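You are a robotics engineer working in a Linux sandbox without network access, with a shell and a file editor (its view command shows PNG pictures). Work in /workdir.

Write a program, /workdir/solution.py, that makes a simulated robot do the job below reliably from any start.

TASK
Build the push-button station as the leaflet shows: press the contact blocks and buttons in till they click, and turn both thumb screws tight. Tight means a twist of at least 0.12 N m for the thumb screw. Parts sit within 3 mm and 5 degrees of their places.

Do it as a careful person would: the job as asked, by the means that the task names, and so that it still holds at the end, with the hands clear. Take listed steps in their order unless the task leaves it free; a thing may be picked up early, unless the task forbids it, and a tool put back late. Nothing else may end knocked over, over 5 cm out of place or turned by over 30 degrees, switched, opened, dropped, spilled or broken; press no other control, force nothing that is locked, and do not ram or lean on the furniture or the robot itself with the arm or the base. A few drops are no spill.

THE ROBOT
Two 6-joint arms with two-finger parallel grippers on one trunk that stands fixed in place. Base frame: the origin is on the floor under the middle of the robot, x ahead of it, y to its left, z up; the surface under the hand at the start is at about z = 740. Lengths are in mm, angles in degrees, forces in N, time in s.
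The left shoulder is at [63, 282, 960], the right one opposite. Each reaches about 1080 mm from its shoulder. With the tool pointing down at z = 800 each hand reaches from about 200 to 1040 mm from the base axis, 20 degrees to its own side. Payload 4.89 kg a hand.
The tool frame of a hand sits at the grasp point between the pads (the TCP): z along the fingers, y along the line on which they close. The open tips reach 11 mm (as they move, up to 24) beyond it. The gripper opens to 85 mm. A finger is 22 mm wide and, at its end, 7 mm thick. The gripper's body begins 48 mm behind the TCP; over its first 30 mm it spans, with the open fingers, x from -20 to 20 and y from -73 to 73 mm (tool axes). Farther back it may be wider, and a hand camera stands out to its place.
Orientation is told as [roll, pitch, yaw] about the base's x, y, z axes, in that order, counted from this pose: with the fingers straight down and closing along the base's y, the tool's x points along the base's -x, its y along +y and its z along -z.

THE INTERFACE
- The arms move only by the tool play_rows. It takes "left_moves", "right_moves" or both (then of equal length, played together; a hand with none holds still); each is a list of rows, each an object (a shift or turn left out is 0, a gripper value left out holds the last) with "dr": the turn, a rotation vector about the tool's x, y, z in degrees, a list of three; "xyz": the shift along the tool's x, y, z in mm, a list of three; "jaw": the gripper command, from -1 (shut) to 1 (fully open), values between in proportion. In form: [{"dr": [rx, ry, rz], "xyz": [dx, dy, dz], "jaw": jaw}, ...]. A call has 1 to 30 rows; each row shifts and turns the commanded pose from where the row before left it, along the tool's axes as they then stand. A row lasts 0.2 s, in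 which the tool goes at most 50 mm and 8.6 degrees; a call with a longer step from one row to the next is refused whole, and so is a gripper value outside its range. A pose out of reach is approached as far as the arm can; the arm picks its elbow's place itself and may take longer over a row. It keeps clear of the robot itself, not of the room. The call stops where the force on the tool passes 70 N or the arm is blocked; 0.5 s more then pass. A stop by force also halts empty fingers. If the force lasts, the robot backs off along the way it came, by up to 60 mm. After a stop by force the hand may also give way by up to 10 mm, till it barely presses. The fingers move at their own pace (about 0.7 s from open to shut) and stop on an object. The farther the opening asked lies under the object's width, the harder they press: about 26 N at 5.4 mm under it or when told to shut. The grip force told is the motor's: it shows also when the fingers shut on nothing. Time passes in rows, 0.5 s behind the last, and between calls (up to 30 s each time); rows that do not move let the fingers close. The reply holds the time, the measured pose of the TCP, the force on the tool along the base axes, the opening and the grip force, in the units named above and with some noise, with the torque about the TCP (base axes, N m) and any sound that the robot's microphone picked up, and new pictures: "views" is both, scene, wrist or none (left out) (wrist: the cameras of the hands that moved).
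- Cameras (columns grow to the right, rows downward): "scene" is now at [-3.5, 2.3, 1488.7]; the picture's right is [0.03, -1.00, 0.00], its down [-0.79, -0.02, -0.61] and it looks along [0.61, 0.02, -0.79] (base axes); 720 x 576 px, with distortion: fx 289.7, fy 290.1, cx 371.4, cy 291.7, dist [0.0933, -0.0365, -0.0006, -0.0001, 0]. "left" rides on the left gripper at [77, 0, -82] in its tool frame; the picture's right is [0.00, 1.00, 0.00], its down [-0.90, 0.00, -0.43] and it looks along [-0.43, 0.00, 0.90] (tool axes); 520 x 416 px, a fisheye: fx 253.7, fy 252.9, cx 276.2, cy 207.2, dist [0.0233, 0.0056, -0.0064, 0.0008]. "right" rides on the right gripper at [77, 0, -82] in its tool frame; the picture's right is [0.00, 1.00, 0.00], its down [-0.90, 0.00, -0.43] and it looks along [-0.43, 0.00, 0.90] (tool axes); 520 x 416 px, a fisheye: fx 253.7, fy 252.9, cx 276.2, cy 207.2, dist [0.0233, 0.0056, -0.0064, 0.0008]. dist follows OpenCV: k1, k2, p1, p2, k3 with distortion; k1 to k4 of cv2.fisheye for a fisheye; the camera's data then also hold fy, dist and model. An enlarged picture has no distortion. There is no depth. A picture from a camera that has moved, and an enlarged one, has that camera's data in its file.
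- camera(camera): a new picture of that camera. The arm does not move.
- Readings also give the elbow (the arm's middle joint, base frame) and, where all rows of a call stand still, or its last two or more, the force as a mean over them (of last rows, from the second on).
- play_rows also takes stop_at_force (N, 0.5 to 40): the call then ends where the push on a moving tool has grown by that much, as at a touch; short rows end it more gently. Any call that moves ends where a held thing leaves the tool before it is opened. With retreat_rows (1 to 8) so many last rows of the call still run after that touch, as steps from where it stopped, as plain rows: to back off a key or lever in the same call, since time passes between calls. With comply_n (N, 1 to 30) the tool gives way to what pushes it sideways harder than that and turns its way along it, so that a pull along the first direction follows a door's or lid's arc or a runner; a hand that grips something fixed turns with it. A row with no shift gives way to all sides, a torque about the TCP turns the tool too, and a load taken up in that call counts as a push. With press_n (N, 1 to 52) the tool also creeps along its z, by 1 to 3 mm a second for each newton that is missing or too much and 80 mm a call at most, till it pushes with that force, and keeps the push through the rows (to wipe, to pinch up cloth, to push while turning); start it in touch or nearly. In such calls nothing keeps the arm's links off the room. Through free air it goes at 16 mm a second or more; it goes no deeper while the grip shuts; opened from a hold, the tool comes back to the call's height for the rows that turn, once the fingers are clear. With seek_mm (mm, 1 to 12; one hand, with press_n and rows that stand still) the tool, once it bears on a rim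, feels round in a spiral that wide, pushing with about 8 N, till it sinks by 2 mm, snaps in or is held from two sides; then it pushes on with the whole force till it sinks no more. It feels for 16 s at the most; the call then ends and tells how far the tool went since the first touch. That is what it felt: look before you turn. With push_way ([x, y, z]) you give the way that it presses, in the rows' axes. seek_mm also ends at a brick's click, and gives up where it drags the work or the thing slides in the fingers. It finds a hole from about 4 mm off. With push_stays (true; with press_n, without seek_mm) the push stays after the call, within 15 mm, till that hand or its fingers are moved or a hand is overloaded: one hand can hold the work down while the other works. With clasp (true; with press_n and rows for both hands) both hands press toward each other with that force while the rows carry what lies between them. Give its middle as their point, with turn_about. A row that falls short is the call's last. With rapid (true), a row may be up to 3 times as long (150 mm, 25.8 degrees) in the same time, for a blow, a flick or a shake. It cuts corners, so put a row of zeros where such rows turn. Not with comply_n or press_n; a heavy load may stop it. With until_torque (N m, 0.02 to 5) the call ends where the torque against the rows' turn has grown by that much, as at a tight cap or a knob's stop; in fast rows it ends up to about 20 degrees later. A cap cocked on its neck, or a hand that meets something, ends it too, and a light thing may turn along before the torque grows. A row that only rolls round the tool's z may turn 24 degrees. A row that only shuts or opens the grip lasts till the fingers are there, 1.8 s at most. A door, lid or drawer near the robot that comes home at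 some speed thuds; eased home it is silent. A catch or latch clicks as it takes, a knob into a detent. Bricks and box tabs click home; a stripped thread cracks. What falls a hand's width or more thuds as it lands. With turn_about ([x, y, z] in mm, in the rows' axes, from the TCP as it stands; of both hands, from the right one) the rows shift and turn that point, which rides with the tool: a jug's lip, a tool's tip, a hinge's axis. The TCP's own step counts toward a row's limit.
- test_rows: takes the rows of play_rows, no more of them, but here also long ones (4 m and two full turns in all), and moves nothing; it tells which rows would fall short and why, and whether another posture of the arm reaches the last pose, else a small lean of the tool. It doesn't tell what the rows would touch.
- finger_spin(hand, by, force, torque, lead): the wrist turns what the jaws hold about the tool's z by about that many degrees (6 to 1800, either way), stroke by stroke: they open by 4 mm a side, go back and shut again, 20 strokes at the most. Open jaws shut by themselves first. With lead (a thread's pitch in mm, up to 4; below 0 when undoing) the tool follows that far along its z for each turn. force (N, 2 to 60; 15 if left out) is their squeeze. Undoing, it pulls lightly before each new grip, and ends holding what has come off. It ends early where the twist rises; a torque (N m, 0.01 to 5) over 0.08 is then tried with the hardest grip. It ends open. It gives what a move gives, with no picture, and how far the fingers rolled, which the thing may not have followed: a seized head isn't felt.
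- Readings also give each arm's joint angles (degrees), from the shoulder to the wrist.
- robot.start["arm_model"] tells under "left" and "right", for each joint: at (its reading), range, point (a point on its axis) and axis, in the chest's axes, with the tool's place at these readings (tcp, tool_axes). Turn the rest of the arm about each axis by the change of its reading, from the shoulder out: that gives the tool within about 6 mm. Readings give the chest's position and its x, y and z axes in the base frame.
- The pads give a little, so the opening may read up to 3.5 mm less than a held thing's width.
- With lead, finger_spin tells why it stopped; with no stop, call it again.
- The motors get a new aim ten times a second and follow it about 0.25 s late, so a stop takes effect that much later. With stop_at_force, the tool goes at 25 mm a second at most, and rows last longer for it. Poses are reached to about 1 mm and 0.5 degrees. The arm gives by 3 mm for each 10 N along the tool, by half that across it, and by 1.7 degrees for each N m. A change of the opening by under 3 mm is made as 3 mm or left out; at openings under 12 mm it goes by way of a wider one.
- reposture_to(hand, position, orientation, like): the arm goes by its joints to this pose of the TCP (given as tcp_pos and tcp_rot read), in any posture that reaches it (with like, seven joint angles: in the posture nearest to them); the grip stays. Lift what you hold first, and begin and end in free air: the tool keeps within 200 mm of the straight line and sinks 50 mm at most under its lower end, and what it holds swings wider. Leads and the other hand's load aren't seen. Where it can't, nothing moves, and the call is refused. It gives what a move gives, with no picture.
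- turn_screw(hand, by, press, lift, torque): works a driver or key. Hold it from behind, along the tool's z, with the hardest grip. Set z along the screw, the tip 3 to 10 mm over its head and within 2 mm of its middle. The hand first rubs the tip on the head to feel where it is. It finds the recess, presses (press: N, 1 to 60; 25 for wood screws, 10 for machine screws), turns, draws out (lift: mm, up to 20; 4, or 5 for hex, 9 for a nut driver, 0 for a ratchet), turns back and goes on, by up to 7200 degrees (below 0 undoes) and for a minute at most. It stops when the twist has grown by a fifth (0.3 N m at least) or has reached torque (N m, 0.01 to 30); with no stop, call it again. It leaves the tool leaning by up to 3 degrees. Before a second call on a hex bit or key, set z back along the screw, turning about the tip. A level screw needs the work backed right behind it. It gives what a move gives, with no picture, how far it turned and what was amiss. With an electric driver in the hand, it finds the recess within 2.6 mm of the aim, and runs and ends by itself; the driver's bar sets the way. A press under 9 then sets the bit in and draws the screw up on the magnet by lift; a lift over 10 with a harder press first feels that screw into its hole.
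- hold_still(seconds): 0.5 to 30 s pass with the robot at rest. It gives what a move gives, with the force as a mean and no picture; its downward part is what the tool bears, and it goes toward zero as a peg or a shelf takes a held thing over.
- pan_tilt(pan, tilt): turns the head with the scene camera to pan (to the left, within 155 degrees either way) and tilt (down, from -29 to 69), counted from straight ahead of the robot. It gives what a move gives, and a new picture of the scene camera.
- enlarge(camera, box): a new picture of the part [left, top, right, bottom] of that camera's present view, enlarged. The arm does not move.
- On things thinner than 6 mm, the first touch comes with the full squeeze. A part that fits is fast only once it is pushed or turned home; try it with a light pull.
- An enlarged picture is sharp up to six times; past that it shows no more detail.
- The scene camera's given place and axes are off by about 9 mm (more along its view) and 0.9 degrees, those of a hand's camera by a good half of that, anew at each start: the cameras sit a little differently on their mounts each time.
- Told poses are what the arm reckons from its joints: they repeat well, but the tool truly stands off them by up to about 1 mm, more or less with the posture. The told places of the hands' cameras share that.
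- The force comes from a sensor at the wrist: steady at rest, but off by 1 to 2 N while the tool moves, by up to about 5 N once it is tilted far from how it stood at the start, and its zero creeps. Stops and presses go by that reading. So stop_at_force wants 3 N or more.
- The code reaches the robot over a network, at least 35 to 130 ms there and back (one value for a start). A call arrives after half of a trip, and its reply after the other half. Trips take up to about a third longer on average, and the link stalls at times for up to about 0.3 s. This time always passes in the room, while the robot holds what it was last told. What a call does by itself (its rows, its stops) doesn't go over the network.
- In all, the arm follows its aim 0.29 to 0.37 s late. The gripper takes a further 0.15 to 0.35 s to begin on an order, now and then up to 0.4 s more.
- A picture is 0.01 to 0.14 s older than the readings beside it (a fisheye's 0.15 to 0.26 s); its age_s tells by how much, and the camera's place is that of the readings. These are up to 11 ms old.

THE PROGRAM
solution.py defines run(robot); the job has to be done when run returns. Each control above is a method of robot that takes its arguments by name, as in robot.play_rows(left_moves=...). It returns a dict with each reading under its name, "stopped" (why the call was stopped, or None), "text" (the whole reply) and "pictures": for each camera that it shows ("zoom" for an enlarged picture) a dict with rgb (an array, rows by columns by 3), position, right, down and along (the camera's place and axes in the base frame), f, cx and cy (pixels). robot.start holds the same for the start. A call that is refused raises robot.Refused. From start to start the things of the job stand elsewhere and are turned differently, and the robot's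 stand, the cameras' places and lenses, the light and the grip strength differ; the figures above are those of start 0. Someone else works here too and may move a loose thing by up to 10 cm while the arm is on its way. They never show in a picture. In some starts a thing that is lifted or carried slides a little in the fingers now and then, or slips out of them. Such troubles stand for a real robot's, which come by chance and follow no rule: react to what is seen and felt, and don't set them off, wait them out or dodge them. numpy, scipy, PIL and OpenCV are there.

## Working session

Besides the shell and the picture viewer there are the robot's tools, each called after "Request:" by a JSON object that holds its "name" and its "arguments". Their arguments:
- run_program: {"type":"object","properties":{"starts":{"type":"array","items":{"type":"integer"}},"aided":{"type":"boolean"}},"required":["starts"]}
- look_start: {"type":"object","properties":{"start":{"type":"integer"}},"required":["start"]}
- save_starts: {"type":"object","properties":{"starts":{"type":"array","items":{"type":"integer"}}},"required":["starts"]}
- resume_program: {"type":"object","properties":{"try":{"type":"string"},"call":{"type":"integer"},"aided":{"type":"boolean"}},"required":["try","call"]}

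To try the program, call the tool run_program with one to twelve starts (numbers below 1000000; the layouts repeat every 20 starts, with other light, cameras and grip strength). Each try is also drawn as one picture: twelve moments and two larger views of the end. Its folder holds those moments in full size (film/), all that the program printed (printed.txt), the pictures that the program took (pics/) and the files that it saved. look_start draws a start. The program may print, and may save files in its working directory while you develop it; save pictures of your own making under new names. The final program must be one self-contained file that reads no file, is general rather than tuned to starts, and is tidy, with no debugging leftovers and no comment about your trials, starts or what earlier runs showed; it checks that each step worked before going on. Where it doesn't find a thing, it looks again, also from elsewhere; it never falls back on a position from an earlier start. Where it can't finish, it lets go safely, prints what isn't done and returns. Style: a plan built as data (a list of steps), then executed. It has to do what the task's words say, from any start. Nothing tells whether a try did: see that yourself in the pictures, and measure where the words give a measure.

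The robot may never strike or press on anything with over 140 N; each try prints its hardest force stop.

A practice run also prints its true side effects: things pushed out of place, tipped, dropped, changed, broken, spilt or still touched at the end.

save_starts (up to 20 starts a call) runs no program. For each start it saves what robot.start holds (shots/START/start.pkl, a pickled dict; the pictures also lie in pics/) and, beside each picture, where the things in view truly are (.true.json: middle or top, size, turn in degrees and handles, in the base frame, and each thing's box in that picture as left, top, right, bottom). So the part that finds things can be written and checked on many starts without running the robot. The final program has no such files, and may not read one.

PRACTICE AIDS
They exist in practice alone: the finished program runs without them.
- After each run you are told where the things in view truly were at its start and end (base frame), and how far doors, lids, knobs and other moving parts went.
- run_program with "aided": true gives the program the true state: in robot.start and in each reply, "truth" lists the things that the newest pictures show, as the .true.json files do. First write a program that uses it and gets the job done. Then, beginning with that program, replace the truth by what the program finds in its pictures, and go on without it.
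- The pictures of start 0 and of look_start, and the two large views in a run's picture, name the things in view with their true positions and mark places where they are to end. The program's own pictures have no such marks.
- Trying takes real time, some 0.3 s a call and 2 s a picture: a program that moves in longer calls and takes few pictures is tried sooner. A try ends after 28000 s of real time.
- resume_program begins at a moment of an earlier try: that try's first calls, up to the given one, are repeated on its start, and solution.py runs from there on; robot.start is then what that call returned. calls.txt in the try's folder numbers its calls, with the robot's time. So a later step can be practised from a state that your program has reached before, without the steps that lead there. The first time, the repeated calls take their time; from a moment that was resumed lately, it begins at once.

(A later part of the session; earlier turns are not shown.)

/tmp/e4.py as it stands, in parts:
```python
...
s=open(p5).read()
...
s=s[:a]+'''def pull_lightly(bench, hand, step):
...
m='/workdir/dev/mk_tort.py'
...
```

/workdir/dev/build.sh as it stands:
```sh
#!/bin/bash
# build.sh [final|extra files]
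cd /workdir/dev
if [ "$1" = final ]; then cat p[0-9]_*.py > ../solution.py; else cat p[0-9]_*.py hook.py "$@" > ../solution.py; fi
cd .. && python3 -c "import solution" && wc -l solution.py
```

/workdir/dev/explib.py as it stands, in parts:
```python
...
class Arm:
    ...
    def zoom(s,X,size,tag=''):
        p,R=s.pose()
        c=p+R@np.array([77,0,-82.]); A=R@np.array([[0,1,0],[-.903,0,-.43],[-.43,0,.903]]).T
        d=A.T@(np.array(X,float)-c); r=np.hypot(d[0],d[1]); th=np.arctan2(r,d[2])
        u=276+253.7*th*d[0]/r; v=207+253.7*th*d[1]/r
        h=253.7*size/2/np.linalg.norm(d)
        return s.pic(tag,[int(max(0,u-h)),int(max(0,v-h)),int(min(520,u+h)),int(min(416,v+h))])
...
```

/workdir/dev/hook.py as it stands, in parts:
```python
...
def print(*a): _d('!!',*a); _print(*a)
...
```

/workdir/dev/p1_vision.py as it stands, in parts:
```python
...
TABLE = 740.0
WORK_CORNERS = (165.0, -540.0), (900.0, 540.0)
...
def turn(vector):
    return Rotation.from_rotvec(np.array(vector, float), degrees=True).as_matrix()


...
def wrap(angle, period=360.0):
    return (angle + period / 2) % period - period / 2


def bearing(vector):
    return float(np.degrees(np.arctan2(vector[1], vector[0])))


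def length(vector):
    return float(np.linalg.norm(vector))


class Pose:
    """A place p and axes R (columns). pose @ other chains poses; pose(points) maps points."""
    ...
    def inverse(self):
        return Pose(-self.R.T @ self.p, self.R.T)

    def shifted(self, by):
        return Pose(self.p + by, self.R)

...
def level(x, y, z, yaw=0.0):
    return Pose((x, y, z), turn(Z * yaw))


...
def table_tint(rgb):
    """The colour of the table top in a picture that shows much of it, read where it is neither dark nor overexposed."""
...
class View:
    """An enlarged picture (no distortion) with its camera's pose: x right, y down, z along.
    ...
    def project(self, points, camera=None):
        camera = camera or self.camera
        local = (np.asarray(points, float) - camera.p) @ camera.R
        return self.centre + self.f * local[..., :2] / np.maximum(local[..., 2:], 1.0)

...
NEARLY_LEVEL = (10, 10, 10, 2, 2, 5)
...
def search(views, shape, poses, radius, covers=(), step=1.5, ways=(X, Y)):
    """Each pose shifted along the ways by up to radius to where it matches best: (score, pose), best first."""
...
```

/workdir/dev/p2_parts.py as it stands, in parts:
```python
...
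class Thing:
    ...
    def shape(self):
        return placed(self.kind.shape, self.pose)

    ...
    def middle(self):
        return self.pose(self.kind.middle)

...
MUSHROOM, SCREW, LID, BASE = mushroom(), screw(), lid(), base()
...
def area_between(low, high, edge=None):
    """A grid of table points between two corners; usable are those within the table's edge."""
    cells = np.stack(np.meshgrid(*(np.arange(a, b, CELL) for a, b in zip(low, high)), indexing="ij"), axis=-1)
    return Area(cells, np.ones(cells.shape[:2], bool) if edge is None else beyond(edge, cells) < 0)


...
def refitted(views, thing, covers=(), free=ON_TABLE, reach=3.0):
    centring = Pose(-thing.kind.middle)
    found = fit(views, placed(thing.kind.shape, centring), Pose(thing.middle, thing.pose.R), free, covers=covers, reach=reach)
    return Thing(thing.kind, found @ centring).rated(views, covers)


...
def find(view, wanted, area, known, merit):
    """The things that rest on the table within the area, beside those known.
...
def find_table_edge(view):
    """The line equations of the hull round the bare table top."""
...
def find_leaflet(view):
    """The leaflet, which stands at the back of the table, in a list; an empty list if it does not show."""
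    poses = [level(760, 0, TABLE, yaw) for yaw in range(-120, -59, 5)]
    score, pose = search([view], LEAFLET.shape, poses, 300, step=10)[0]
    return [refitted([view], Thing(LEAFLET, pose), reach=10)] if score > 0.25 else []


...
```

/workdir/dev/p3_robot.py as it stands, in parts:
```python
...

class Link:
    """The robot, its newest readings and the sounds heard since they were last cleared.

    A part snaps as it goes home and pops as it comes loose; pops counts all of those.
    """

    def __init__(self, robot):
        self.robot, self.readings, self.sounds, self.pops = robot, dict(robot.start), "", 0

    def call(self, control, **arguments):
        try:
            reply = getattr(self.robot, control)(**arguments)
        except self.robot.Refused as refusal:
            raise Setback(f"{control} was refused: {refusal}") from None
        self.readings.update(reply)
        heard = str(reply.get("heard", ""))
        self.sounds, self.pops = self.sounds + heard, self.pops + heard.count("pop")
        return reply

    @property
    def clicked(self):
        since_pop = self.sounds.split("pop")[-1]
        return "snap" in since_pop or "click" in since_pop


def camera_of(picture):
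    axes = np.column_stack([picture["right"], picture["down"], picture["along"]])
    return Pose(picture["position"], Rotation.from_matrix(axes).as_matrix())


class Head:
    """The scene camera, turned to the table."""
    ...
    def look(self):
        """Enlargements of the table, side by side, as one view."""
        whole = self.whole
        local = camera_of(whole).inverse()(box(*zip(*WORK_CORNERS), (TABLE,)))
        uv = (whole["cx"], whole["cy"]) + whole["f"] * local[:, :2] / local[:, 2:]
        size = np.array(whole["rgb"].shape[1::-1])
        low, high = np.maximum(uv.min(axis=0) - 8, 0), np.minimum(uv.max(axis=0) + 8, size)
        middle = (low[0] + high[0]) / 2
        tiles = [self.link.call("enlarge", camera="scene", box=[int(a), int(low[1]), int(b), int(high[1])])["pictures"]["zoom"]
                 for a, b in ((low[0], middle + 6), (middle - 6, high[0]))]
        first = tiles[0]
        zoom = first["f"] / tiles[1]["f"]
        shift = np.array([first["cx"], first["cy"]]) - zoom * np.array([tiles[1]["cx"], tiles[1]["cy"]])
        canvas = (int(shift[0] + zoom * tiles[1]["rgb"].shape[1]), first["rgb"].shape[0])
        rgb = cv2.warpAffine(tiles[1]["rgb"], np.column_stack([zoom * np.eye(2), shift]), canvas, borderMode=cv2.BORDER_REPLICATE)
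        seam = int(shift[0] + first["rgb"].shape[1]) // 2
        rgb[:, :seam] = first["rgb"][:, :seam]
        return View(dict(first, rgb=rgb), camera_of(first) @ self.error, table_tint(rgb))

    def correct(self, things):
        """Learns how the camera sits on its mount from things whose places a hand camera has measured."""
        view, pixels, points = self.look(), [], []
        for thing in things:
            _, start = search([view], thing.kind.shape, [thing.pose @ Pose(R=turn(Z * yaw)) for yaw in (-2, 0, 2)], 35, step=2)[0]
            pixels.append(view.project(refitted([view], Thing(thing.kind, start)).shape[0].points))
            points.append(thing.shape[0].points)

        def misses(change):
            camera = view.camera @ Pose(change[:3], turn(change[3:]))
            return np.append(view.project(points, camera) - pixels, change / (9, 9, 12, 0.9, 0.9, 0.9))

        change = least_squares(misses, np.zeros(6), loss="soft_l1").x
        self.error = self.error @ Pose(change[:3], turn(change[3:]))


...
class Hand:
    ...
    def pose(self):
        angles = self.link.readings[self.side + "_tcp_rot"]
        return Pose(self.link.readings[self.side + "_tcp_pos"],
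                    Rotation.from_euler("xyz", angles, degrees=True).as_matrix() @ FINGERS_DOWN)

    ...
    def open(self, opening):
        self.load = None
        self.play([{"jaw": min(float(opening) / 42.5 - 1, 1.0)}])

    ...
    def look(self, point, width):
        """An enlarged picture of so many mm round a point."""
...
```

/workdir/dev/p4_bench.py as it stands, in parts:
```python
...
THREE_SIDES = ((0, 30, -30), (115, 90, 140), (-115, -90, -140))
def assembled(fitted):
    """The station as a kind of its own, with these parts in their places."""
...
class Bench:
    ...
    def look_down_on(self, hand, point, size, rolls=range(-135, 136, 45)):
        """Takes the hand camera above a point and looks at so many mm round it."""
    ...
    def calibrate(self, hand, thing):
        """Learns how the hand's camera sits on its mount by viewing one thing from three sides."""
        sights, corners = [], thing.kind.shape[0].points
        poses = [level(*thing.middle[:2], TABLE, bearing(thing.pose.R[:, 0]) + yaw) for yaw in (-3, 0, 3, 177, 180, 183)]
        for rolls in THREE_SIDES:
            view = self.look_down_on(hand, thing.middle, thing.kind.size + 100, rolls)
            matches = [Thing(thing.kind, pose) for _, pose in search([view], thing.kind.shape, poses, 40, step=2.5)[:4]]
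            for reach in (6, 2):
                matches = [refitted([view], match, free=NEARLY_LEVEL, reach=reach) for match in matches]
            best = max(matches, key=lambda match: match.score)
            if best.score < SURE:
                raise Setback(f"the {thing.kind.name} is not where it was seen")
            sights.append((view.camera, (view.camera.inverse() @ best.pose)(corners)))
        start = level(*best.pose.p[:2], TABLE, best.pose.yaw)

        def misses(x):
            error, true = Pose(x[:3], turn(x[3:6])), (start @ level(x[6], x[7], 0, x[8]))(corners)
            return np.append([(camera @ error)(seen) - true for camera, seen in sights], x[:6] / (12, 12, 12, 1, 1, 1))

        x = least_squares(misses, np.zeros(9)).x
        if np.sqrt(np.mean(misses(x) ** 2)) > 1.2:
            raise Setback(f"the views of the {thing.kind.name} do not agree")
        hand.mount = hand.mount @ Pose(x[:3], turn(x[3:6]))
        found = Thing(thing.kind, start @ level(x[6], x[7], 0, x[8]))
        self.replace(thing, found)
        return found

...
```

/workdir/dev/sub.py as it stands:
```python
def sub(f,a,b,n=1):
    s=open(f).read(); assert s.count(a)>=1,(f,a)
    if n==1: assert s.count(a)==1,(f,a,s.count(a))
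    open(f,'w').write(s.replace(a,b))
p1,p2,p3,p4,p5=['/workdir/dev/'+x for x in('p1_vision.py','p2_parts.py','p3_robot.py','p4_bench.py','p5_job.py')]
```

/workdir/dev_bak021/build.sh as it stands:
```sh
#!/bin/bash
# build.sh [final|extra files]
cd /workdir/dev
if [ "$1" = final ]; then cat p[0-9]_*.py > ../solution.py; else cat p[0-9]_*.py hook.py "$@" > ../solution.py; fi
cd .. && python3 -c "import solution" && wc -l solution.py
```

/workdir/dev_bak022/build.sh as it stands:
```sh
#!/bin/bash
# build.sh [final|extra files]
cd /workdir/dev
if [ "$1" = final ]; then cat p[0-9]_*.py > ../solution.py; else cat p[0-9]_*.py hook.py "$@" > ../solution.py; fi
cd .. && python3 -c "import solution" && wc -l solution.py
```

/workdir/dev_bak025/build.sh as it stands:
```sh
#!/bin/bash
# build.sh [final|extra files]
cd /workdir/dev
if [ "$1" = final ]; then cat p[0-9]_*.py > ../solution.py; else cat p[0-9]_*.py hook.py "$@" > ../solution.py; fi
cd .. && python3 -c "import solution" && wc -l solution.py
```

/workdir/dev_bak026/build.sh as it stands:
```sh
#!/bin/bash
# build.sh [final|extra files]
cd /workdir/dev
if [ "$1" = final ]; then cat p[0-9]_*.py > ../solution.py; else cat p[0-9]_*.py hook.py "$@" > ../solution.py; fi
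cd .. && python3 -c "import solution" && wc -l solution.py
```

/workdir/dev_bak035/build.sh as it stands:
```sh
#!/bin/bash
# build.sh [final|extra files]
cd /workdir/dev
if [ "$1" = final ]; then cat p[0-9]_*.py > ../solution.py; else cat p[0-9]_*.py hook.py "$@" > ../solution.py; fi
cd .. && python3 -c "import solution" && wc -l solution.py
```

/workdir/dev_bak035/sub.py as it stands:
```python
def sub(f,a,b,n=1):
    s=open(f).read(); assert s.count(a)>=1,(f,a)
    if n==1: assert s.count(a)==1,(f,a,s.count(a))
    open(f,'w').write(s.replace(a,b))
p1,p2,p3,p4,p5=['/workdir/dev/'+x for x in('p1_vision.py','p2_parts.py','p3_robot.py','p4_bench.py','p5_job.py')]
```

```bash
cd /workdir; python3 - <<'E'
exec(open('/workdir/dev/sub.py').read())
sub(p4,'''        sights, corners = [], thing.kind.shape[0].points
        poses = [level(*thing.middle[:2], TABLE, bearing(thing.pose.R[:, 0]) + yaw) for yaw in (-3, 0, 3, 177, 180, 183)]
        for rolls in THREE_SIDES:
            view = self.look_down_on(hand, thing.middle, thing.kind.size + 100, rolls)
            matches = [Thing(thing.kind, pose) for _, pose in search([view], thing.kind.shape, poses, 40, step=2.5)[:4]]
            for reach in (6, 2):
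''','''        sights, corners, best = [], thing.kind.shape[0].points, thing
        for rolls in THREE_SIDES:
            view = self.look_down_on(hand, np.append(best.middle[:2], thing.middle[2]), thing.kind.size + 100, rolls)
            poses = [level(*best.middle[:2], TABLE + z, bearing(best.pose.R[:, 0]) + yaw)
                     for yaw in (-3, 0, 3, 177, 180, 183) for z in range(-24, 25, 8)]
            matches = [Thing(thing.kind, pose) for _, pose in search([view], thing.kind.shape, poses, UNALIGNED, step=2.5)[:6]]
            for reach in (6, 2):
''')
sub(p3,'''            _, start = search([view], thing.kind.shape, [thing.pose @ Pose(R=turn(Z * yaw)) for yaw in (-2, 0, 2)], 35, step=2)[0]
''','''            poses = [thing.pose @ Pose(R=turn(Z * yaw)) for yaw in (-2, 0, 2)]
            _, start = search([view], thing.kind.shape, poses, UNALIGNED, step=2)[0]
''')
sub(p3,'''        return View(dict(first, rgb=rgb), camera_of(first) @ self.error, table_tint(rgb))
''','''        tint = table_tint(rgb[len(rgb) // 4:, seam // 2:seam * 3 // 2])
        return View(dict(first, rgb=rgb), camera_of(first) @ self.error, tint)
''')
sub(p3,'''class Link:
''','''# How far off a thing may appear before it is known how the cameras sit on their mounts.
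UNALIGNED = 70.0


class Link:
''')
E
sed -n 1,12p dev/p3_robot.py
cat > dev/t20.py <<'E'
import sys; exec(open('/workdir/dev/lib.py').read())
for run in sorted(sum([glob.glob(f'/workdir/runs/{a}*') for a in sys.argv[1:]],[])):
  D=run+'/pics/'; names=sorted(os.path.basename(f)[:-4] for f in glob.glob(D+'*zoom.png'))
  def pic(n):
    p=json.load(open(D+n+'.json')); p['rgb']=np.array(Image.open(D+n+'.png').convert('RGB')); return p
  class L:
    q=['001_scene']+names[:2]
    def call(s,c,**k): n=s.q.pop(0); return dict(pictures={n.split('_')[1]:pic(n)})
  h=Head(L()); v=h.look(); edge=find_table_edge(v); area=area_between(*WORK_CORNERS,edge)
  st=assembled([]); F=find(v,{LID:1,st:1},area,find_leaflet(v),lambda t:t.score); out=run[-6:]+' '+str([round(t.score,2) for t in F]); t0=time.time()
  rng=np.random.default_rng(1)
  for group in (names[2:5],names[5:8]):
    P=[pic(n) for n in group]
    if any(p['position'][2]>1300 for p in P): continue
    v0=View(P[0],camera_of(P[0]),table_tint(P[0]['rgb'])); thing=min(F,key=lambda t:length(v0.project(t.middle)-v0.size/2))
    best=Thing(thing.kind,thing.pose.shifted(turn(Z*rng.uniform(0,360))@X*25)); sights=[]; corners=thing.kind.shape[0].points; sc=[]
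    for p in P:
        view=View(p,camera_of(p),table_tint(p['rgb']),(),edge)
        poses=[level(*best.middle[:2],TABLE+z,bearing(best.pose.R[:,0])+yaw) for yaw in (-3,0,3,177,180,183) for z in range(-24,25,8)]
        matches=[Thing(thing.kind,q) for _,q in search([view], thing.kind.shape, poses, UNALIGNED, step=2.5)[:6]]
        for reach in (6,2): matches=[refitted([view],m,free=NEARLY_LEVEL,reach=reach) for m in matches]
        best=max(matches,key=lambda m:m.score); sc.append(round(best.score,2))
        sights.append((view.camera, (view.camera.inverse() @ best.pose)(corners)))
    start = level(*best.pose.p[:2], TABLE, best.pose.yaw)
    def misses(x):
        error, true = Pose(x[:3], turn(x[3:6])), (start @ level(x[6], x[7], 0, x[8]))(corners)
        return np.append([(camera @ error)(seen) - true for camera, seen in sights], x[:6] / (12, 12, 12, 1, 1, 1))
    x = least_squares(misses, np.zeros(9)).x; out+=f" | {thing.kind.name} {sc} z{x[2]:.0f} yaw{wrap(best.pose.yaw-thing.pose.yaw):.0f} rms {np.sqrt(np.mean(misses(x)**2)):.2f}"
  print(out,f'{time.time()-t0:.0f}s',flush=True)
E
(python3 dev/t20.py 037 > /tmp/a.txt 2>&1 & python3 dev/t20.py 036 > /tmp/b.txt 2>&1; wait); cat /tmp/a.txt /tmp/b.txt
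```

```text
# ---------------------------------------------------------------- the robot

# How far off a thing may appear before it is known how the cameras sit on their mounts.
UNALIGNED = 70.0


class Link:
    """The robot, its newest readings and the sounds heard since they were last cleared.

    A part snaps as it goes home and pops as it comes loose; pops counts all of those.
Still running in the background as job /tmp/bash_jobs.1000/be3717c26eac (pid 13072).
```

```bash
cat /tmp/a.txt /tmp/b.txt
```

```text
rt1234 [0.79, 0.94] | lid [0.8, 0.83, 0.81] z9 yaw-1 rms 0.25 | station [0.84, 0.89, 0.93] z-5 yaw-1 rms 0.24 54s
t20515 [0.83, 0.93] | station [0.86, 0.89, 0.94] z3 yaw-0 rms 0.22 | lid [0.82, 0.8, 0.83] z2 yaw-1 rms 0.24 52s
377016 [0.73, 0.83] | station [0.94, 0.93, 0.89] z-5 yaw-0 rms 0.32 | lid [0.87, 0.81, 0.87] z1 yaw-1 rms 0.14 51s
tart81 [0.73, 0.88] 0s
tart82 [0.6, 0.79] | station [0.82, 0.91, 0.92] z-7 yaw-1 rms 0.20 | lid [0.8, 0.83, 0.83] z1 yaw-1 rms 0.28 49s
tart84 [0.75, 0.86] | lid [0.78, 0.79, 0.81] z-2 yaw0 rms 0.18 | station [0.82, 0.93, 0.93] z5 yaw-0 rms 0.25 53s
tart85 [0.83, 0.95] | lid [0.84, 0.85, 0.88] z-13 yaw0 rms 0.22 | station [0.88, 0.94, 0.93] z4 yaw0 rms 0.17 47s
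tart87 [0.78, 0.92] | station [0.94, 0.9, 0.92] z10 yaw1 rms 0.26 | lid [0.86, 0.78, 0.84] z-9 yaw-0 rms 0.30 58s
tart88 [0.73, 0.93] | station [0.83, 0.93, 0.92] z17 yaw-1 rms 0.26 25s
tart90 [0.73, 0.95] | lid [0.83, 0.87, 0.89] z8 yaw1 rms 0.24 | station [0.85, 0.95, 0.96] z1 yaw1 rms 0.28 56s
908077 [0.66, 0.73] | station [0.82, 0.94, 0.94] z4 yaw-0 rms 0.20 | lid [0.87, 0.84, 0.87] z-8 yaw-0 rms 0.27 69s
tart72 [0.68, 0.93] | lid [0.75, 0.8, 0.78] z0 yaw1 rms 0.20 | station [0.81, 0.94, 0.95] z4 yaw0 rms 0.33 51s
tart73 [0.73, 0.81] | lid [0.84, 0.84, 0.85] z1 yaw0 rms 0.21 | station [0.83, 0.92, 0.86] z-4 yaw0 rms 0.25 50s
tart74 [0.8, 0.94] | lid [0.84, 0.86, 0.85] z3 yaw-1 rms 0.17 | station [0.86, 0.87, 0.92] z-7 yaw-1 rms 0.22 51s
tart75 [0.76, 0.8] | station [0.82, 0.84, 0.92] z-3 yaw1 rms 0.28 | lid [0.89, 0.88, 0.91] z-7 yaw-0 rms 0.24 52s
tart76 [0.8, 0.88] | station [0.9, 0.92, 0.87] z6 yaw0 rms 0.34 | lid [0.89, 0.8, 0.86] z-2 yaw-0 rms 0.43 48s
tart77 [0.79, 0.92] | station [0.95, 0.94, 0.94] z10 yaw0 rms 0.38 | lid [0.91, 0.81, 0.9] z-3 yaw-0 rms 0.31 51s
tart78 [0.75, 0.89] | lid [0.86, 0.8, 0.79] z4 yaw-1 rms 0.17 | station [0.94, 0.71, 0.76] z-4 yaw-0 rms 0.17 55s
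tart79 [0.73, 0.83] | lid [0.86, 0.84, 0.79] z0 yaw0 rms 0.28 | station [0.93, 0.82, 0.84] z-16 yaw-0 rms 0.41 51s
tart80 [0.64, 0.8] | station [0.95, 0.93, 0.86] z6 yaw-0 rms 0.17 | lid [0.88, 0.85, 0.88] z-3 yaw-0 rms 0.14 60s
```

```bash
cd /workdir; kill -- -$(cat /tmp/bash_jobs.1000/be3717c26eac/pid) 2>/dev/null; sed -i 's/UNALIGNED, step=2.5)/UNALIGNED, step=4)/' dev/t20.py dev/p4_bench.py; export OMP_NUM_THREADS=1 OPENBLAS_NUM_THREADS=1; (timeout 400 python3 dev/t20.py 037 > /tmp/a.txt 2>&1 & timeout 400 python3 dev/t20.py 036 > /tmp/b.txt 2>&1; wait); cat /tmp/a.txt /tmp/b.txt
```

```text
rt1234 [0.79, 0.94] | lid [0.8, 0.83, 0.81] z9 yaw-1 rms 0.26 | station [0.84, 0.89, 0.93] z-5 yaw-1 rms 0.24 20s
t20515 [0.83, 0.93] | station [0.86, 0.89, 0.94] z3 yaw-0 rms 0.22 | lid [0.82, 0.8, 0.83] z2 yaw-1 rms 0.24 18s
377016 [0.73, 0.83] | station [0.94, 0.93, 0.89] z-5 yaw-0 rms 0.32 | lid [0.87, 0.81, 0.87] z1 yaw-1 rms 0.14 18s
tart81 [0.73, 0.88] 0s
tart82 [0.6, 0.79] | station [0.82, 0.91, 0.92] z-7 yaw-1 rms 0.20 | lid [0.8, 0.83, 0.83] z1 yaw-1 rms 0.28 21s
tart84 [0.75, 0.86] | lid [0.78, 0.79, 0.81] z-2 yaw0 rms 0.18 | station [0.82, 0.93, 0.93] z5 yaw-0 rms 0.25 27s
tart85 [0.83, 0.95] | lid [0.84, 0.85, 0.88] z-13 yaw0 rms 0.22 | station [0.88, 0.94, 0.93] z4 yaw0 rms 0.17 21s
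tart87 [0.78, 0.92] | station [0.94, 0.9, 0.92] z10 yaw1 rms 0.26 | lid [0.86, 0.78, 0.84] z-9 yaw-0 rms 0.30 18s
tart88 [0.73, 0.93] | station [0.83, 0.93, 0.92] z17 yaw-1 rms 0.26 11s
tart90 [0.73, 0.95] | lid [0.83, 0.87, 0.89] z8 yaw1 rms 0.24 | station [0.85, 0.95, 0.96] z1 yaw1 rms 0.28 27s
908077 [0.66, 0.73] | station [0.82, 0.94, 0.94] z4 yaw-0 rms 0.20 | lid [0.87, 0.84, 0.87] z-8 yaw-0 rms 0.27 18s
tart91 [0.72, 0.77] | station [0.94, 0.94, 0.86] z-7 yaw-1 rms 0.38 | lid [0.9, 0.84, 0.87] z2 yaw-1 rms 0.32 20s
tart72 [0.68, 0.93] | lid [0.75, 0.8, 0.78] z0 yaw1 rms 0.20 | station [0.81, 0.94, 0.95] z4 yaw0 rms 0.33 17s
tart73 [0.73, 0.81] | lid [0.84, 0.84, 0.85] z1 yaw0 rms 0.21 | station [0.83, 0.92, 0.86] z-4 yaw0 rms 0.25 18s
tart74 [0.8, 0.94] | lid [0.84, 0.86, 0.85] z3 yaw-1 rms 0.17 | station [0.86, 0.87, 0.92] z-7 yaw-1 rms 0.22 18s
tart75 [0.76, 0.8] | station [0.82, 0.84, 0.92] z-3 yaw1 rms 0.28 | lid [0.89, 0.88, 0.91] z-7 yaw-0 rms 0.23 20s
tart76 [0.8, 0.88] | station [0.9, 0.92, 0.87] z6 yaw0 rms 0.33 | lid [0.89, 0.8, 0.86] z-2 yaw-0 rms 0.43 24s
tart77 [0.79, 0.92] | station [0.95, 0.94, 0.94] z10 yaw0 rms 0.38 | lid [0.91, 0.81, 0.9] z-3 yaw-0 rms 0.31 22s
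tart78 [0.75, 0.89] | lid [0.86, 0.8, 0.79] z4 yaw-1 rms 0.17 | station [0.94, 0.71, 0.76] z-4 yaw-0 rms 0.17 19s
tart79 [0.73, 0.83] | lid [0.86, 0.84, 0.79] z0 yaw0 rms 0.28 | station [0.93, 0.82, 0.84] z-16 yaw-0 rms 0.41 21s
tart80 [0.64, 0.8] | station [0.95, 0.93, 0.86] z6 yaw-0 rms 0.17 | lid [0.88, 0.85, 0.88] z-3 yaw-0 rms 0.14 23s
tart83 [0.78, 0.85] | station [0.93, 0.93, 0.9] z6 yaw-0 rms 0.42 | lid [0.82, 0.81, 0.73] z8 yaw0 rms 0.27 18s
tart86 [0.63, 0.65] | lid [0.78, 0.76, 0.78] z-8 yaw-1 rms 0.37 | station [0.92, 0.94, 0.87] z-6 yaw-0 rms 0.17 17s
tart89 [0.54, 0.74] | lid [0.83, 0.87, 0.9] z-4 yaw0 rms 0.21 | station [0.78, 0.93, 0.93] z3 yaw-0 rms 0.19 17s
```

```bash
cd /workdir; awk 'length>130' dev/p*.py; dev/build.sh
```

```text
1948 solution.py
```

Request:
{"name": "run_program", "arguments": {"starts": [81,88,114,138,121,127,124,134,105,115,110,128], "aided": true}}

```text
start 81: the program ran to its end; ended at 1061 s after 390 calls; force stops 0; side effects: none; picture: runs/040_start81/film.png
truly, at the start (base frame, mm): station base middle [478.0, 136.0, 762.0], turned -160.0 degrees; station lid middle [641.0, -153.0, 753.0], turned -117.0 degrees; contact block middle [489.0, -52.0, 747.0], turned -70.0 degrees; push button middle [409.0, -199.0, 756.0], turned 112.0 degrees; contact block middle [602.0, 319.0, 747.0], turned 107.0 degrees; push button middle [403.0, -106.0, 756.0], turned 141.0 degrees; contact block middle [479.0, 267.0, 747.0], turned 2.0 degrees; push button middle [554.0, 21.0, 756.0], turned -174.0 degrees; contact block middle [435.0, 317.0, 747.0], turned -99.0 degrees; mushroom button middle [503.0, -115.0, 762.0], turned -72.0 degrees; thumb screw middle [713.0, 218.0, 759.0], turned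 68.0 degrees; thumb screw middle [694.0, 172.0, 759.0], turned 68.0 degrees; screw stand middle [704.0, 195.0, 750.0], turned -112.0 degrees; leaflet middle [864.0, -47.0, 873.0], turned -92.0 degrees; shipping label middle [613.0, -530.0, 815.0], turned -90.0 degrees; stick box middle [390.0, -475.0, 754.0], turned -90.0 degrees
truly, at the end (base frame, mm): station base middle [479.0, 135.0, 762.0], turned -161.0 degrees; station lid middle [471.0, 132.0, 775.0], turned -161.0 degrees; contact block middle [491.0, 139.0, 758.0], turned -160.0 degrees; push button middle [531.0, 153.0, 791.0], turned 121.0 degrees; contact block middle [451.0, 125.0, 758.0], turned 20.0 degrees; push button middle [491.0, 139.0, 791.0], turned 163.0 degrees; contact block middle [531.0, 153.0, 758.0], turned 19.0 degrees; push button middle [452.0, 125.0, 791.0], turned -170.0 degrees; contact block middle [412.0, 111.0, 758.0], turned 20.0 degrees; mushroom button middle [412.0, 111.0, 796.0], turned -79.0 degrees; thumb screw middle [375.0, 98.0, 787.0], turned 65.0 degrees; thumb screw middle [567.0, 166.0, 787.0], turned 33.0 degrees
The station is built.

start 88: the program ran to its end; ended at 1085 s after 404 calls; force stops 0; side effects: none; picture: runs/040_start88/film.png
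truly, at the start (base frame, mm): station base middle [447.0, 61.0, 762.0], turned 85.0 degrees; station lid middle [565.0, -8.0, 753.0], turned 91.0 degrees; contact block middle [648.0, 169.0, 747.0], turned -44.0 degrees; push button middle [373.0, -248.0, 756.0], turned -46.0 degrees; contact block middle [498.0, 366.0, 747.0], turned -75.0 degrees; push button middle [534.0, -382.0, 756.0], turned -82.0 degrees; contact block middle [326.0, 192.0, 747.0], turned 0.0 degrees; push button middle [328.0, -65.0, 756.0], turned -38.0 degrees; contact block middle [597.0, 241.0, 747.0], turned -134.0 degrees; mushroom button middle [574.0, -290.0, 762.0], turned -68.0 degrees; thumb screw middle [525.0, 294.0, 759.0], turned 71.0 degrees; thumb screw middle [509.0, 246.0, 759.0], turned 71.0 degrees; shipping label middle [563.0, -580.0, 815.0], turned -90.0 degrees; screw stand middle [517.0, 270.0, 750.0], turned -109.0 degrees; label feeder middle [601.0, -580.0, 777.0], turned -90.0 degrees; wrist camera middle [453.0, -570.0, 758.0], turned -86.0 degrees
truly, at the end (base frame, mm): station base middle [447.0, 57.0, 762.0], turned 84.0 degrees; station lid middle [449.0, 66.0, 775.0], turned 84.0 degrees; contact block middle [446.0, 45.0, 758.0], turned 84.0 degrees; push button middle [442.0, 3.0, 791.0], turned 9.0 degrees; contact block middle [450.0, 87.0, 758.0], turned 84.0 degrees; push button middle [447.0, 45.0, 791.0], turned -139.0 degrees; contact block middle [442.0, 3.0, 758.0], turned 84.0 degrees; push button middle [451.0, 87.0, 791.0], turned -100.0 degrees; contact block middle [455.0, 128.0, 758.0], turned 84.0 degrees; mushroom button middle [455.0, 129.0, 796.0], turned -6.0 degrees; thumb screw middle [459.0, 167.0, 787.0], turned 44.0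 degrees; thumb screw middle [438.0, -36.0, 787.0], turned 40.0 degrees
The station is built.

start 114: the program ran to its end; ended at 1906 s after 653 calls; force stops 0; side effects: none; picture: runs/040_start114/film.png
truly, at the start (base frame, mm): station base middle [507.0, 60.0, 762.0], turned -102.0 degrees; station lid middle [636.0, 46.0, 753.0], turned -90.0 degrees; contact block middle [480.0, 285.0, 747.0], turned -64.0 degrees; push button middle [381.0, -158.0, 756.0], turned -76.0 degrees; contact block middle [339.0, 442.0, 747.0], turned 172.0 degrees; push button middle [549.0, -141.0, 756.0], turned -127.0 degrees; contact block middle [465.0, 348.0, 747.0], turned 63.0 degrees; push button middle [376.0, 19.0, 756.0], turned 13.0 degrees; contact block middle [311.0, 208.0, 747.0], turned 163.0 degrees; mushroom button middle [397.0, -267.0, 762.0], turned -32.0 degrees; thumb screw middle [632.0, 360.0, 759.0], turned 104.0 degrees; thumb screw middle [644.0, 312.0, 759.0], turned 104.0 degrees; screw stand middle [638.0, 336.0, 750.0], turned -76.0 degrees; leaflet middle [795.0, 47.0, 873.0], turned -95.0 degrees; shipping label middle [563.0, -480.0, 815.0], turned -90.0 degrees; label feeder middle [601.0, -480.0, 777.0], turned -90.0 degrees
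truly, at the end (base frame, mm): station base middle [504.0, 58.0, 762.0], turned -101.0 degrees; station lid middle [502.0, 49.0, 775.0], turned -101.0 degrees; contact block middle [515.0, 111.0, 758.0], turned 79.0 degrees; push button middle [515.0, 111.0, 791.0], turned -27.0 degrees; contact block middle [498.0, 29.0, 758.0], turned 79.0 degrees; push button middle [506.0, 70.0, 791.0], turned -75.0 degrees; contact block middle [506.0, 70.0, 758.0], turned 79.0 degrees; push button middle [498.0, 28.0, 791.0], turned 22.0 degrees; contact block middle [490.0, -12.0, 758.0], turned 79.0 degrees; mushroom button middle [490.0, -13.0, 796.0], turned 26.0 degrees; thumb screw middle [482.0, -51.0, 787.0], turned 106.0 degrees; thumb screw middle [522.0, 149.0, 787.0], turned 75.0 degrees
truly, parts that move: shipping carton left top flap turns from 90 (shut) to 0 (open) degrees: 0 at the start, 0 to 0 on the way, 0 at the end
white button: the white button is not where it was seen
white button: the white button has been moved
white button: the white button has been moved
white button: the white button is nowhere to be seen
The station is built.

start 138: the program ran to its end; ended at 1087 s after 393 calls; force stops 0; side effects: none; picture: runs/040_start138/film.png
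truly, at the start (base frame, mm): station base middle [422.0, -171.0, 762.0], turned 91.0 degrees; station lid middle [527.0, 28.0, 753.0], turned 173.0 degrees; contact block middle [639.0, 233.0, 747.0], turned -131.0 degrees; push button middle [530.0, -360.0, 756.0], turned -8.0 degrees; contact block middle [734.0, 263.0, 747.0], turned 71.0 degrees; push button middle [527.0, -424.0, 756.0], turned -11.0 degrees; contact block middle [506.0, -71.0, 747.0], turned 173.0 degrees; push button middle [509.0, -212.0, 756.0], turned 3.0 degrees; contact block middle [520.0, 268.0, 747.0], turned 120.0 degrees; mushroom button middle [617.0, -417.0, 762.0], turned 170.0 degrees; thumb screw middle [726.0, 156.0, 759.0], turned 89.0 degrees; thumb screw middle [725.0, 106.0, 759.0], turned 89.0 degrees; stick box middle [490.0, -525.0, 754.0], turned -90.0 degrees; sensor box middle [490.0, -618.0, 758.0], turned -90.0 degrees; wrist camera middle [603.0, -570.0, 758.0], turned -86.0 degrees; shipping label middle [713.0, -580.0, 815.0], turned -90.0 degrees
truly, at the end (base frame, mm): station base middle [422.0, -175.0, 762.0], turned 91.0 degrees; station lid middle [422.0, -167.0, 775.0], turned 91.0 degrees; contact block middle [422.0, -187.0, 758.0], turned 92.0 degrees; push button middle [423.0, -230.0, 791.0], turned -63.0 degrees; contact block middle [421.0, -145.0, 758.0], turned 92.0 degrees; push button middle [422.0, -188.0, 791.0], turned -62.0 degrees; contact block middle [423.0, -229.0, 758.0], turned -89.0 degrees; push button middle [422.0, -146.0, 791.0], turned 72.0 degrees; contact block middle [420.0, -103.0, 758.0], turned 92.0 degrees; mushroom button middle [421.0, -104.0, 796.0], turned 119.0 degrees; thumb screw middle [420.0, -64.0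, 787.0], turned 84.0 degrees; thumb screw middle [424.0, -268.0, 787.0], turned 82.0 degrees
The station is built.

start 121: the program ran to its end; ended at 1060 s after 397 calls; force stops 0; side effects: none; picture: runs/040_start121/film.png
truly, at the start (base frame, mm): station base middle [478.0, 136.0, 762.0], turned -160.0 degrees; station lid middle [641.0, -153.0, 753.0], turned -117.0 degrees; contact block middle [489.0, -52.0, 747.0], turned -70.0 degrees; push button middle [409.0, -199.0, 756.0], turned 112.0 degrees; contact block middle [602.0, 319.0, 747.0], turned 107.0 degrees; push button middle [403.0, -106.0, 756.0], turned 141.0 degrees; contact block middle [479.0, 267.0, 747.0], turned 2.0 degrees; push button middle [554.0, 21.0, 756.0], turned -174.0 degrees; contact block middle [435.0, 317.0, 747.0], turned -99.0 degrees; mushroom button middle [503.0, -115.0, 762.0], turned -72.0 degrees; thumb screw middle [713.0, 218.0, 759.0], turned 68.0 degrees; thumb screw middle [694.0, 172.0, 759.0], turned 68.0 degrees; screw stand middle [704.0, 195.0, 750.0], turned -112.0 degrees; shipping label middle [613.0, -530.0, 815.0], turned -90.0 degrees; label feeder middle [651.0, -530.0, 777.0], turned -90.0 degrees; leaflet middle [864.0, -47.0, 873.0], turned -92.0 degrees
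truly, at the end (base frame, mm): station base middle [468.0, 131.0, 762.0], turned -162.0 degrees; station lid middle [460.0, 129.0, 775.0], turned -162.0 degrees; contact block middle [480.0, 135.0, 758.0], turned -162.0 degrees; push button middle [520.0, 149.0, 791.0], turned 102.0 degrees; contact block middle [440.0, 122.0, 758.0], turned 19.0 degrees; push button middle [480.0, 136.0, 791.0], turned 149.0 degrees; contact block middle [520.0, 148.0, 758.0], turned 18.0 degrees; push button middle [440.0, 123.0, 791.0], turned -168.0 degrees; contact block middle [400.0, 109.0, 758.0], turned 18.0 degrees; mushroom button middle [400.0, 110.0, 796.0], turned -67.0 degrees; thumb screw middle [363.0, 97.0, 787.0], turned 66.0 degrees; thumb screw middle [557.0, 160.0, 787.0], turned 26.0 degrees
The station is built.

start 127: the program ran to its end; ended at 1130 s after 395 calls; force stops 0; side effects: none; picture: runs/040_start127/film.png
truly, at the start (base frame, mm): station base middle [429.0, 265.0, 762.0], turned -107.0 degrees; station lid middle [621.0, 68.0, 753.0], turned -85.0 degrees; contact block middle [703.0, 317.0, 747.0], turned 73.0 degrees; push button middle [534.0, -379.0, 756.0], turned 22.0 degrees; contact block middle [619.0, 285.0, 747.0], turned 82.0 degrees; push button middle [420.0, -51.0, 756.0], turned -8.0 degrees; contact block middle [296.0, 44.0, 747.0], turned 131.0 degrees; push button middle [303.0, 177.0, 756.0], turned 52.0 degrees; contact block middle [317.0, 237.0, 747.0], turned 94.0 degrees; mushroom button middle [456.0, -131.0, 762.0], turned -128.0 degrees; thumb screw middle [555.0, 338.0, 759.0], turned 86.0 degrees; thumb screw middle [552.0, 288.0, 759.0], turned 86.0 degrees; shipping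 label middle [563.0, -530.0, 815.0], turned -90.0 degrees; label feeder middle [601.0, -530.0, 777.0], turned -90.0 degrees; screw stand middle [554.0, 313.0, 750.0], turned -94.0 degrees; leaflet middle [800.0, -1.0, 873.0], turned -90.0 degrees
truly, at the end (base frame, mm): station base middle [421.0, 260.0, 762.0], turned -107.0 degrees; station lid middle [418.0, 251.0, 775.0], turned -107.0 degrees; contact block middle [413.0, 231.0, 758.0], turned 74.0 degrees; push button middle [437.0, 311.0, 791.0], turned 94.0 degrees; contact block middle [437.0, 312.0, 758.0], turned 74.0 degrees; push button middle [424.0, 271.0, 791.0], turned 65.0 degrees; contact block middle [425.0, 272.0, 758.0], turned 73.0 degrees; push button middle [412.0, 231.0, 791.0], turned 122.0 degrees; contact block middle [400.0, 191.0, 758.0], turned 73.0 degrees; mushroom button middle [400.0, 191.0, 796.0], turned -95.0 degrees; thumb screw middle [389.0, 154.0, 787.0], turned 34.0 degrees; thumb screw middle [448.0, 349.0, 787.0], turned 34.0 degrees
The station is built.

start 124: the program ran to its end; ended at 1406 s after 527 calls; force stops 0; side effects: none; picture: runs/040_start124/film.png
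truly, at the start (base frame, mm): station base middle [582.0, 70.0, 762.0], turned -92.0 degrees; station lid middle [742.0, 202.0, 753.0], turned -86.0 degrees; contact block middle [672.0, -9.0, 747.0], turned -91.0 degrees; push button middle [540.0, -203.0, 756.0], turned 111.0 degrees; contact block middle [501.0, 337.0, 747.0], turned -37.0 degrees; push button middle [499.0, 26.0, 756.0], turned -150.0 degrees; contact block middle [399.0, 238.0, 747.0], turned 37.0 degrees; push button middle [671.0, -248.0, 756.0], turned 82.0 degrees; contact block middle [664.0, 308.0, 747.0], turned -87.0 degrees; mushroom button middle [550.0, -141.0, 762.0], turned -98.0 degrees; thumb screw middle [604.0, 295.0, 759.0], turned 74.0 degrees; thumb screw middle [590.0, 247.0, 759.0], turned 74.0 degrees; screw stand middle [597.0, 271.0, 750.0], turned -106.0 degrees; shipping label middle [663.0, -480.0, 815.0], turned -90.0 degrees; wrist camera middle [553.0, -470.0, 758.0], turned -86.0 degrees; label feeder middle [701.0, -480.0, 777.0], turned -90.0 degrees
truly, at the end (base frame, mm): station base middle [577.0, 73.0, 762.0], turned -89.0 degrees; station lid middle [577.0, 64.0, 775.0], turned -89.0 degrees; contact block middle [576.0, 127.0, 758.0], turned 91.0 degrees; push button middle [576.0, 127.0, 791.0], turned 170.0 degrees; contact block middle [577.0, 43.0, 758.0], turned 91.0 degrees; push button middle [577.0, 85.0, 791.0], turned -89.0 degrees; contact block middle [577.0, 85.0, 758.0], turned 90.0 degrees; push button middle [577.0, 43.0, 791.0], turned 151.0 degrees; contact block middle [578.0, 1.0, 758.0], turned 90.0 degrees; mushroom button middle [578.0, 1.0, 796.0], turned -46.0 degrees; thumb screw middle [578.0, -38.0, 787.0], turned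 57.0 degrees; thumb screw middle [576.0, 166.0, 787.0], turned 54.0 degrees
first green contact block: the fingers met 0 mm instead of the green block
second green contact block: the green block slipped out of the right hand
second green contact block: the green block has been moved
lid: the lid did not go in
The station is built.

start 134: the program ran to its end; ended at 1162 s after 437 calls; force stops 0; side effects: none; picture: runs/040_start134/film.png
truly, at the start (base frame, mm): station base middle [507.0, 60.0, 762.0], turned -102.0 degrees; station lid middle [636.0, 46.0, 753.0], turned -90.0 degrees; contact block middle [480.0, 285.0, 747.0], turned -64.0 degrees; push button middle [381.0, -158.0, 756.0], turned -76.0 degrees; contact block middle [339.0, 442.0, 747.0], turned 172.0 degrees; push button middle [549.0, -141.0, 756.0], turned -127.0 degrees; contact block middle [465.0, 349.0, 747.0], turned 63.0 degrees; push button middle [376.0, 19.0, 756.0], turned 13.0 degrees; contact block middle [311.0, 208.0, 747.0], turned 163.0 degrees; mushroom button middle [397.0, -267.0, 762.0], turned -32.0 degrees; thumb screw middle [632.0, 360.0, 759.0], turned 104.0 degrees; thumb screw middle [644.0, 312.0, 759.0], turned 104.0 degrees; shipping label middle [563.0, -480.0, 815.0], turned -90.0 degrees; screw stand middle [638.0, 336.0, 750.0], turned -76.0 degrees; label feeder middle [601.0, -480.0, 777.0], turned -90.0 degrees; wrist camera middle [453.0, -470.0, 758.0], turned -86.0 degrees
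truly, at the end (base frame, mm): station base middle [504.0, 57.0, 762.0], turned -103.0 degrees; station lid middle [502.0, 48.0, 775.0], turned -103.0 degrees; contact block middle [517.0, 110.0, 758.0], turned 77.0 degrees; push button middle [516.0, 110.0, 791.0], turned -27.0 degrees; contact block middle [498.0, 28.0, 758.0], turned 77.0 degrees; push button middle [507.0, 69.0, 791.0], turned -80.0 degrees; contact block middle [507.0, 69.0, 758.0], turned 77.0 degrees; push button middle [498.0, 28.0, 791.0], turned -149.0 degrees; contact block middle [488.0, -13.0, 758.0], turned 76.0 degrees; mushroom button middle [488.0, -13.0, 796.0], turned 20.0 degrees; thumb screw middle [479.0, -51.0, 787.0], turned 101.0 degrees; thumb screw middle [525.0, 148.0, 787.0], turned 65.0 degrees
white button: the white button slipped out of the left hand
The station is built.

start 105: the program ran to its end; ended at 1060 s after 399 calls; force stops 0; side effects: none; picture: runs/040_start105/film.png
truly, at the start (base frame, mm): station base middle [458.0, 19.0, 762.0], turned -88.0 degrees; station lid middle [584.0, 50.0, 753.0], turned -112.0 degrees; contact block middle [371.0, 144.0, 747.0], turned -65.0 degrees; push button middle [491.0, -276.0, 756.0], turned 74.0 degrees; contact block middle [623.0, 258.0, 747.0], turned 31.0 degrees; push button middle [384.0, -432.0, 756.0], turned 136.0 degrees; contact block middle [355.0, 74.0, 747.0], turned 83.0 degrees; push button middle [380.0, 8.0, 756.0], turned -43.0 degrees; contact block middle [343.0, 316.0, 747.0], turned 63.0 degrees; mushroom button middle [406.0, -141.0, 762.0], turned -1.0 degrees; thumb screw middle [510.0, 306.0, 759.0], turned 114.0 degrees; thumb screw middle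 [531.0, 260.0, 759.0], turned 114.0 degrees; screw stand middle [521.0, 283.0, 750.0], turned -66.0 degrees; leaflet middle [787.0, 100.0, 873.0], turned -91.0 degrees; shipping label middle [563.0, -580.0, 815.0], turned -90.0 degrees; label feeder middle [601.0, -580.0, 777.0], turned -90.0 degrees
truly, at the end (base frame, mm): station base middle [458.0, 18.0, 762.0], turned -87.0 degrees; station lid middle [459.0, 9.0, 775.0], turned -87.0 degrees; contact block middle [457.0, 30.0, 758.0], turned 94.0 degrees; push button middle [456.0, 72.0, 791.0], turned 11.0 degrees; contact block middle [460.0, -12.0, 758.0], turned 94.0 degrees; push button middle [458.0, 30.0, 791.0], turned -161.0 degrees; contact block middle [455.0, 72.0, 758.0], turned 94.0 degrees; push button middle [460.0, -12.0, 791.0], turned 17.0 degrees; contact block middle [462.0, -54.0, 758.0], turned 93.0 degrees; mushroom button middle [462.0, -54.0, 796.0], turned 54.0 degrees; thumb screw middle [464.0, -93.0, 787.0], turned 93.0 degrees; thumb screw middle [453.0, 111.0, 787.0], turned 103.0 degrees
The station is built.

start 115: the program ran to its end; ended at 1030 s after 393 calls; force stops 0; side effects: none; picture: runs/040_start115/film.png
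truly, at the start (base frame, mm): station base middle [308.0, -69.0, 762.0], turned -82.0 degrees; station lid middle [549.0, -13.0, 753.0], turned -79.0 degrees; contact block middle [405.0, 164.0, 747.0], turned 127.0 degrees; push button middle [356.0, -317.0, 756.0], turned 176.0 degrees; contact block middle [608.0, 257.0, 747.0], turned 165.0 degrees; push button middle [407.0, -91.0, 756.0], turned -118.0 degrees; contact block middle [328.0, 101.0, 747.0], turned 121.0 degrees; push button middle [489.0, -382.0, 756.0], turned -15.0 degrees; contact block middle [254.0, 178.0, 747.0], turned -3.0 degrees; mushroom button middle [354.0, -247.0, 762.0], turned 141.0 degrees; thumb screw middle [436.0, 299.0, 759.0], turned 76.0 degrees; thumb screw middle [425.0, 251.0, 759.0], turned 76.0 degrees; leaflet middle [771.0, -21.0, 873.0], turned -89.0 degrees; shipping label middle [513.0, -580.0, 815.0], turned -90.0 degrees; label feeder middle [551.0, -580.0, 777.0], turned -90.0 degrees; wrist camera middle [403.0, -570.0, 758.0], turned -86.0 degrees
truly, at the end (base frame, mm): station base middle [309.0, -69.0, 762.0], turned -82.0 degrees; station lid middle [310.0, -77.0, 775.0], turned -82.0 degrees; contact block middle [307.0, -57.0, 758.0], turned 98.0 degrees; push button middle [301.0, -15.0, 791.0], turned 123.0 degrees; contact block middle [313.0, -98.0, 758.0], turned 98.0 degrees; push button middle [307.0, -56.0, 791.0], turned -163.0 degrees; contact block middle [301.0, -15.0, 758.0], turned 98.0 degrees; push button middle [313.0, -98.0, 791.0], turned -59.0 degrees; contact block middle [319.0, -140.0, 758.0], turned 98.0 degrees; mushroom button middle [319.0, -140.0, 796.0], turned -153.0 degrees; thumb screw middle [324.0, -179.0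, 787.0], turned 61.0 degrees; thumb screw middle [296.0, 24.0, 787.0], turned 65.0 degrees
The station is built.

start 110: the program ran to its end; ended at 1038 s after 399 calls; force stops 0; side effects: none; picture: runs/040_start110/film.png
truly, at the start (base frame, mm): station base middle [351.0, -14.0, 762.0], turned -87.0 degrees; station lid middle [599.0, 8.0, 753.0], turned 74.0 degrees; contact block middle [438.0, 270.0, 747.0], turned -151.0 degrees; push button middle [495.0, -241.0, 756.0], turned -7.0 degrees; contact block middle [746.0, 320.0, 747.0], turned -75.0 degrees; push button middle [467.0, -118.0, 756.0], turned -108.0 degrees; contact block middle [420.0, 169.0, 747.0], turned 133.0 degrees; push button middle [619.0, -223.0, 756.0], turned -125.0 degrees; contact block middle [571.0, 376.0, 747.0], turned 74.0 degrees; mushroom button middle [449.0, 3.0, 762.0], turned -30.0 degrees; thumb screw middle [533.0, 257.0, 759.0], turned 113.0 degrees; thumb screw middle [553.0, 211.0, 759.0], turned 113.0 degrees; screw stand middle [543.0, 234.0, 750.0], turned -67.0 degrees; shipping label middle [613.0, -580.0, 815.0], turned -90.0 degrees; label feeder middle [651.0, -580.0, 777.0], turned -90.0 degrees; wrist camera middle [503.0, -570.0, 758.0], turned -86.0 degrees
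truly, at the end (base frame, mm): station base middle [351.0, -13.0, 762.0], turned -87.0 degrees; station lid middle [351.0, -22.0, 775.0], turned -87.0 degrees; contact block middle [350.0, -1.0, 758.0], turned 92.0 degrees; push button middle [348.0, 41.0, 791.0], turned -72.0 degrees; contact block middle [352.0, -43.0, 758.0], turned 92.0 degrees; push button middle [350.0, -1.0, 791.0], turned -67.0 degrees; contact block middle [348.0, 41.0, 758.0], turned 92.0 degrees; push button middle [352.0, -43.0, 791.0], turned 170.0 degrees; contact block middle [354.0, -85.0, 758.0], turned 93.0 degrees; mushroom button middle [354.0, -85.0, 796.0], turned 27.0 degrees; thumb screw middle [355.0, -124.0, 787.0], turned 91.0 degrees; thumb screw middle [346.0, 80.0, 787.0], turned 98.0 degrees
The station is built.

start 128: the program ran to its end; ended at 1086 s after 421 calls; force stops 0; side effects: none; picture: runs/040_start128/film.png
truly, at the start (base frame, mm): station base middle [447.0, 61.0, 762.0], turned 85.0 degrees; station lid middle [565.0, -8.0, 753.0], turned 91.0 degrees; contact block middle [648.0, 169.0, 747.0], turned -44.0 degrees; push button middle [373.0, -247.0, 756.0], turned -46.0 degrees; contact block middle [498.0, 366.0, 747.0], turned -75.0 degrees; push button middle [534.0, -382.0, 756.0], turned -82.0 degrees; contact block middle [326.0, 192.0, 747.0], turned 0.0 degrees; push button middle [328.0, -65.0, 756.0], turned -38.0 degrees; contact block middle [596.0, 241.0, 747.0], turned -134.0 degrees; mushroom button middle [574.0, -290.0, 762.0], turned -68.0 degrees; thumb screw middle [525.0, 294.0, 759.0], turned 71.0 degrees; thumb screw middle [509.0, 246.0, 759.0], turned 71.0 degrees; screw stand middle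 [517.0, 270.0, 750.0], turned -109.0 degrees; shipping label middle [563.0, -580.0, 815.0], turned -90.0 degrees; leaflet middle [803.0, 49.0, 873.0], turned -89.0 degrees; label feeder middle [601.0, -580.0, 777.0], turned -90.0 degrees
truly, at the end (base frame, mm): station base middle [448.0, 64.0, 762.0], turned 85.0 degrees; station lid middle [449.0, 72.0, 775.0], turned 85.0 degrees; contact block middle [447.0, 51.0, 758.0], turned 86.0 degrees; push button middle [443.0, 9.0, 791.0], turned 17.0 degrees; contact block middle [450.0, 93.0, 758.0], turned 86.0 degrees; push button middle [447.0, 51.0, 791.0], turned -136.0 degrees; contact block middle [443.0, 10.0, 758.0], turned 85.0 degrees; push button middle [450.0, 93.0, 791.0], turned -98.0 degrees; contact block middle [454.0, 135.0, 758.0], turned 86.0 degrees; mushroom button middle [454.0, 135.0, 796.0], turned -1.0 degrees; thumb screw middle [457.0, 174.0, 787.0], turned 48.0 degrees; thumb screw middle [440.0, -29.0, 787.0], turned 44.0 degrees
first green contact block: the fingers met 0 mm instead of the green block
The station is built.
```

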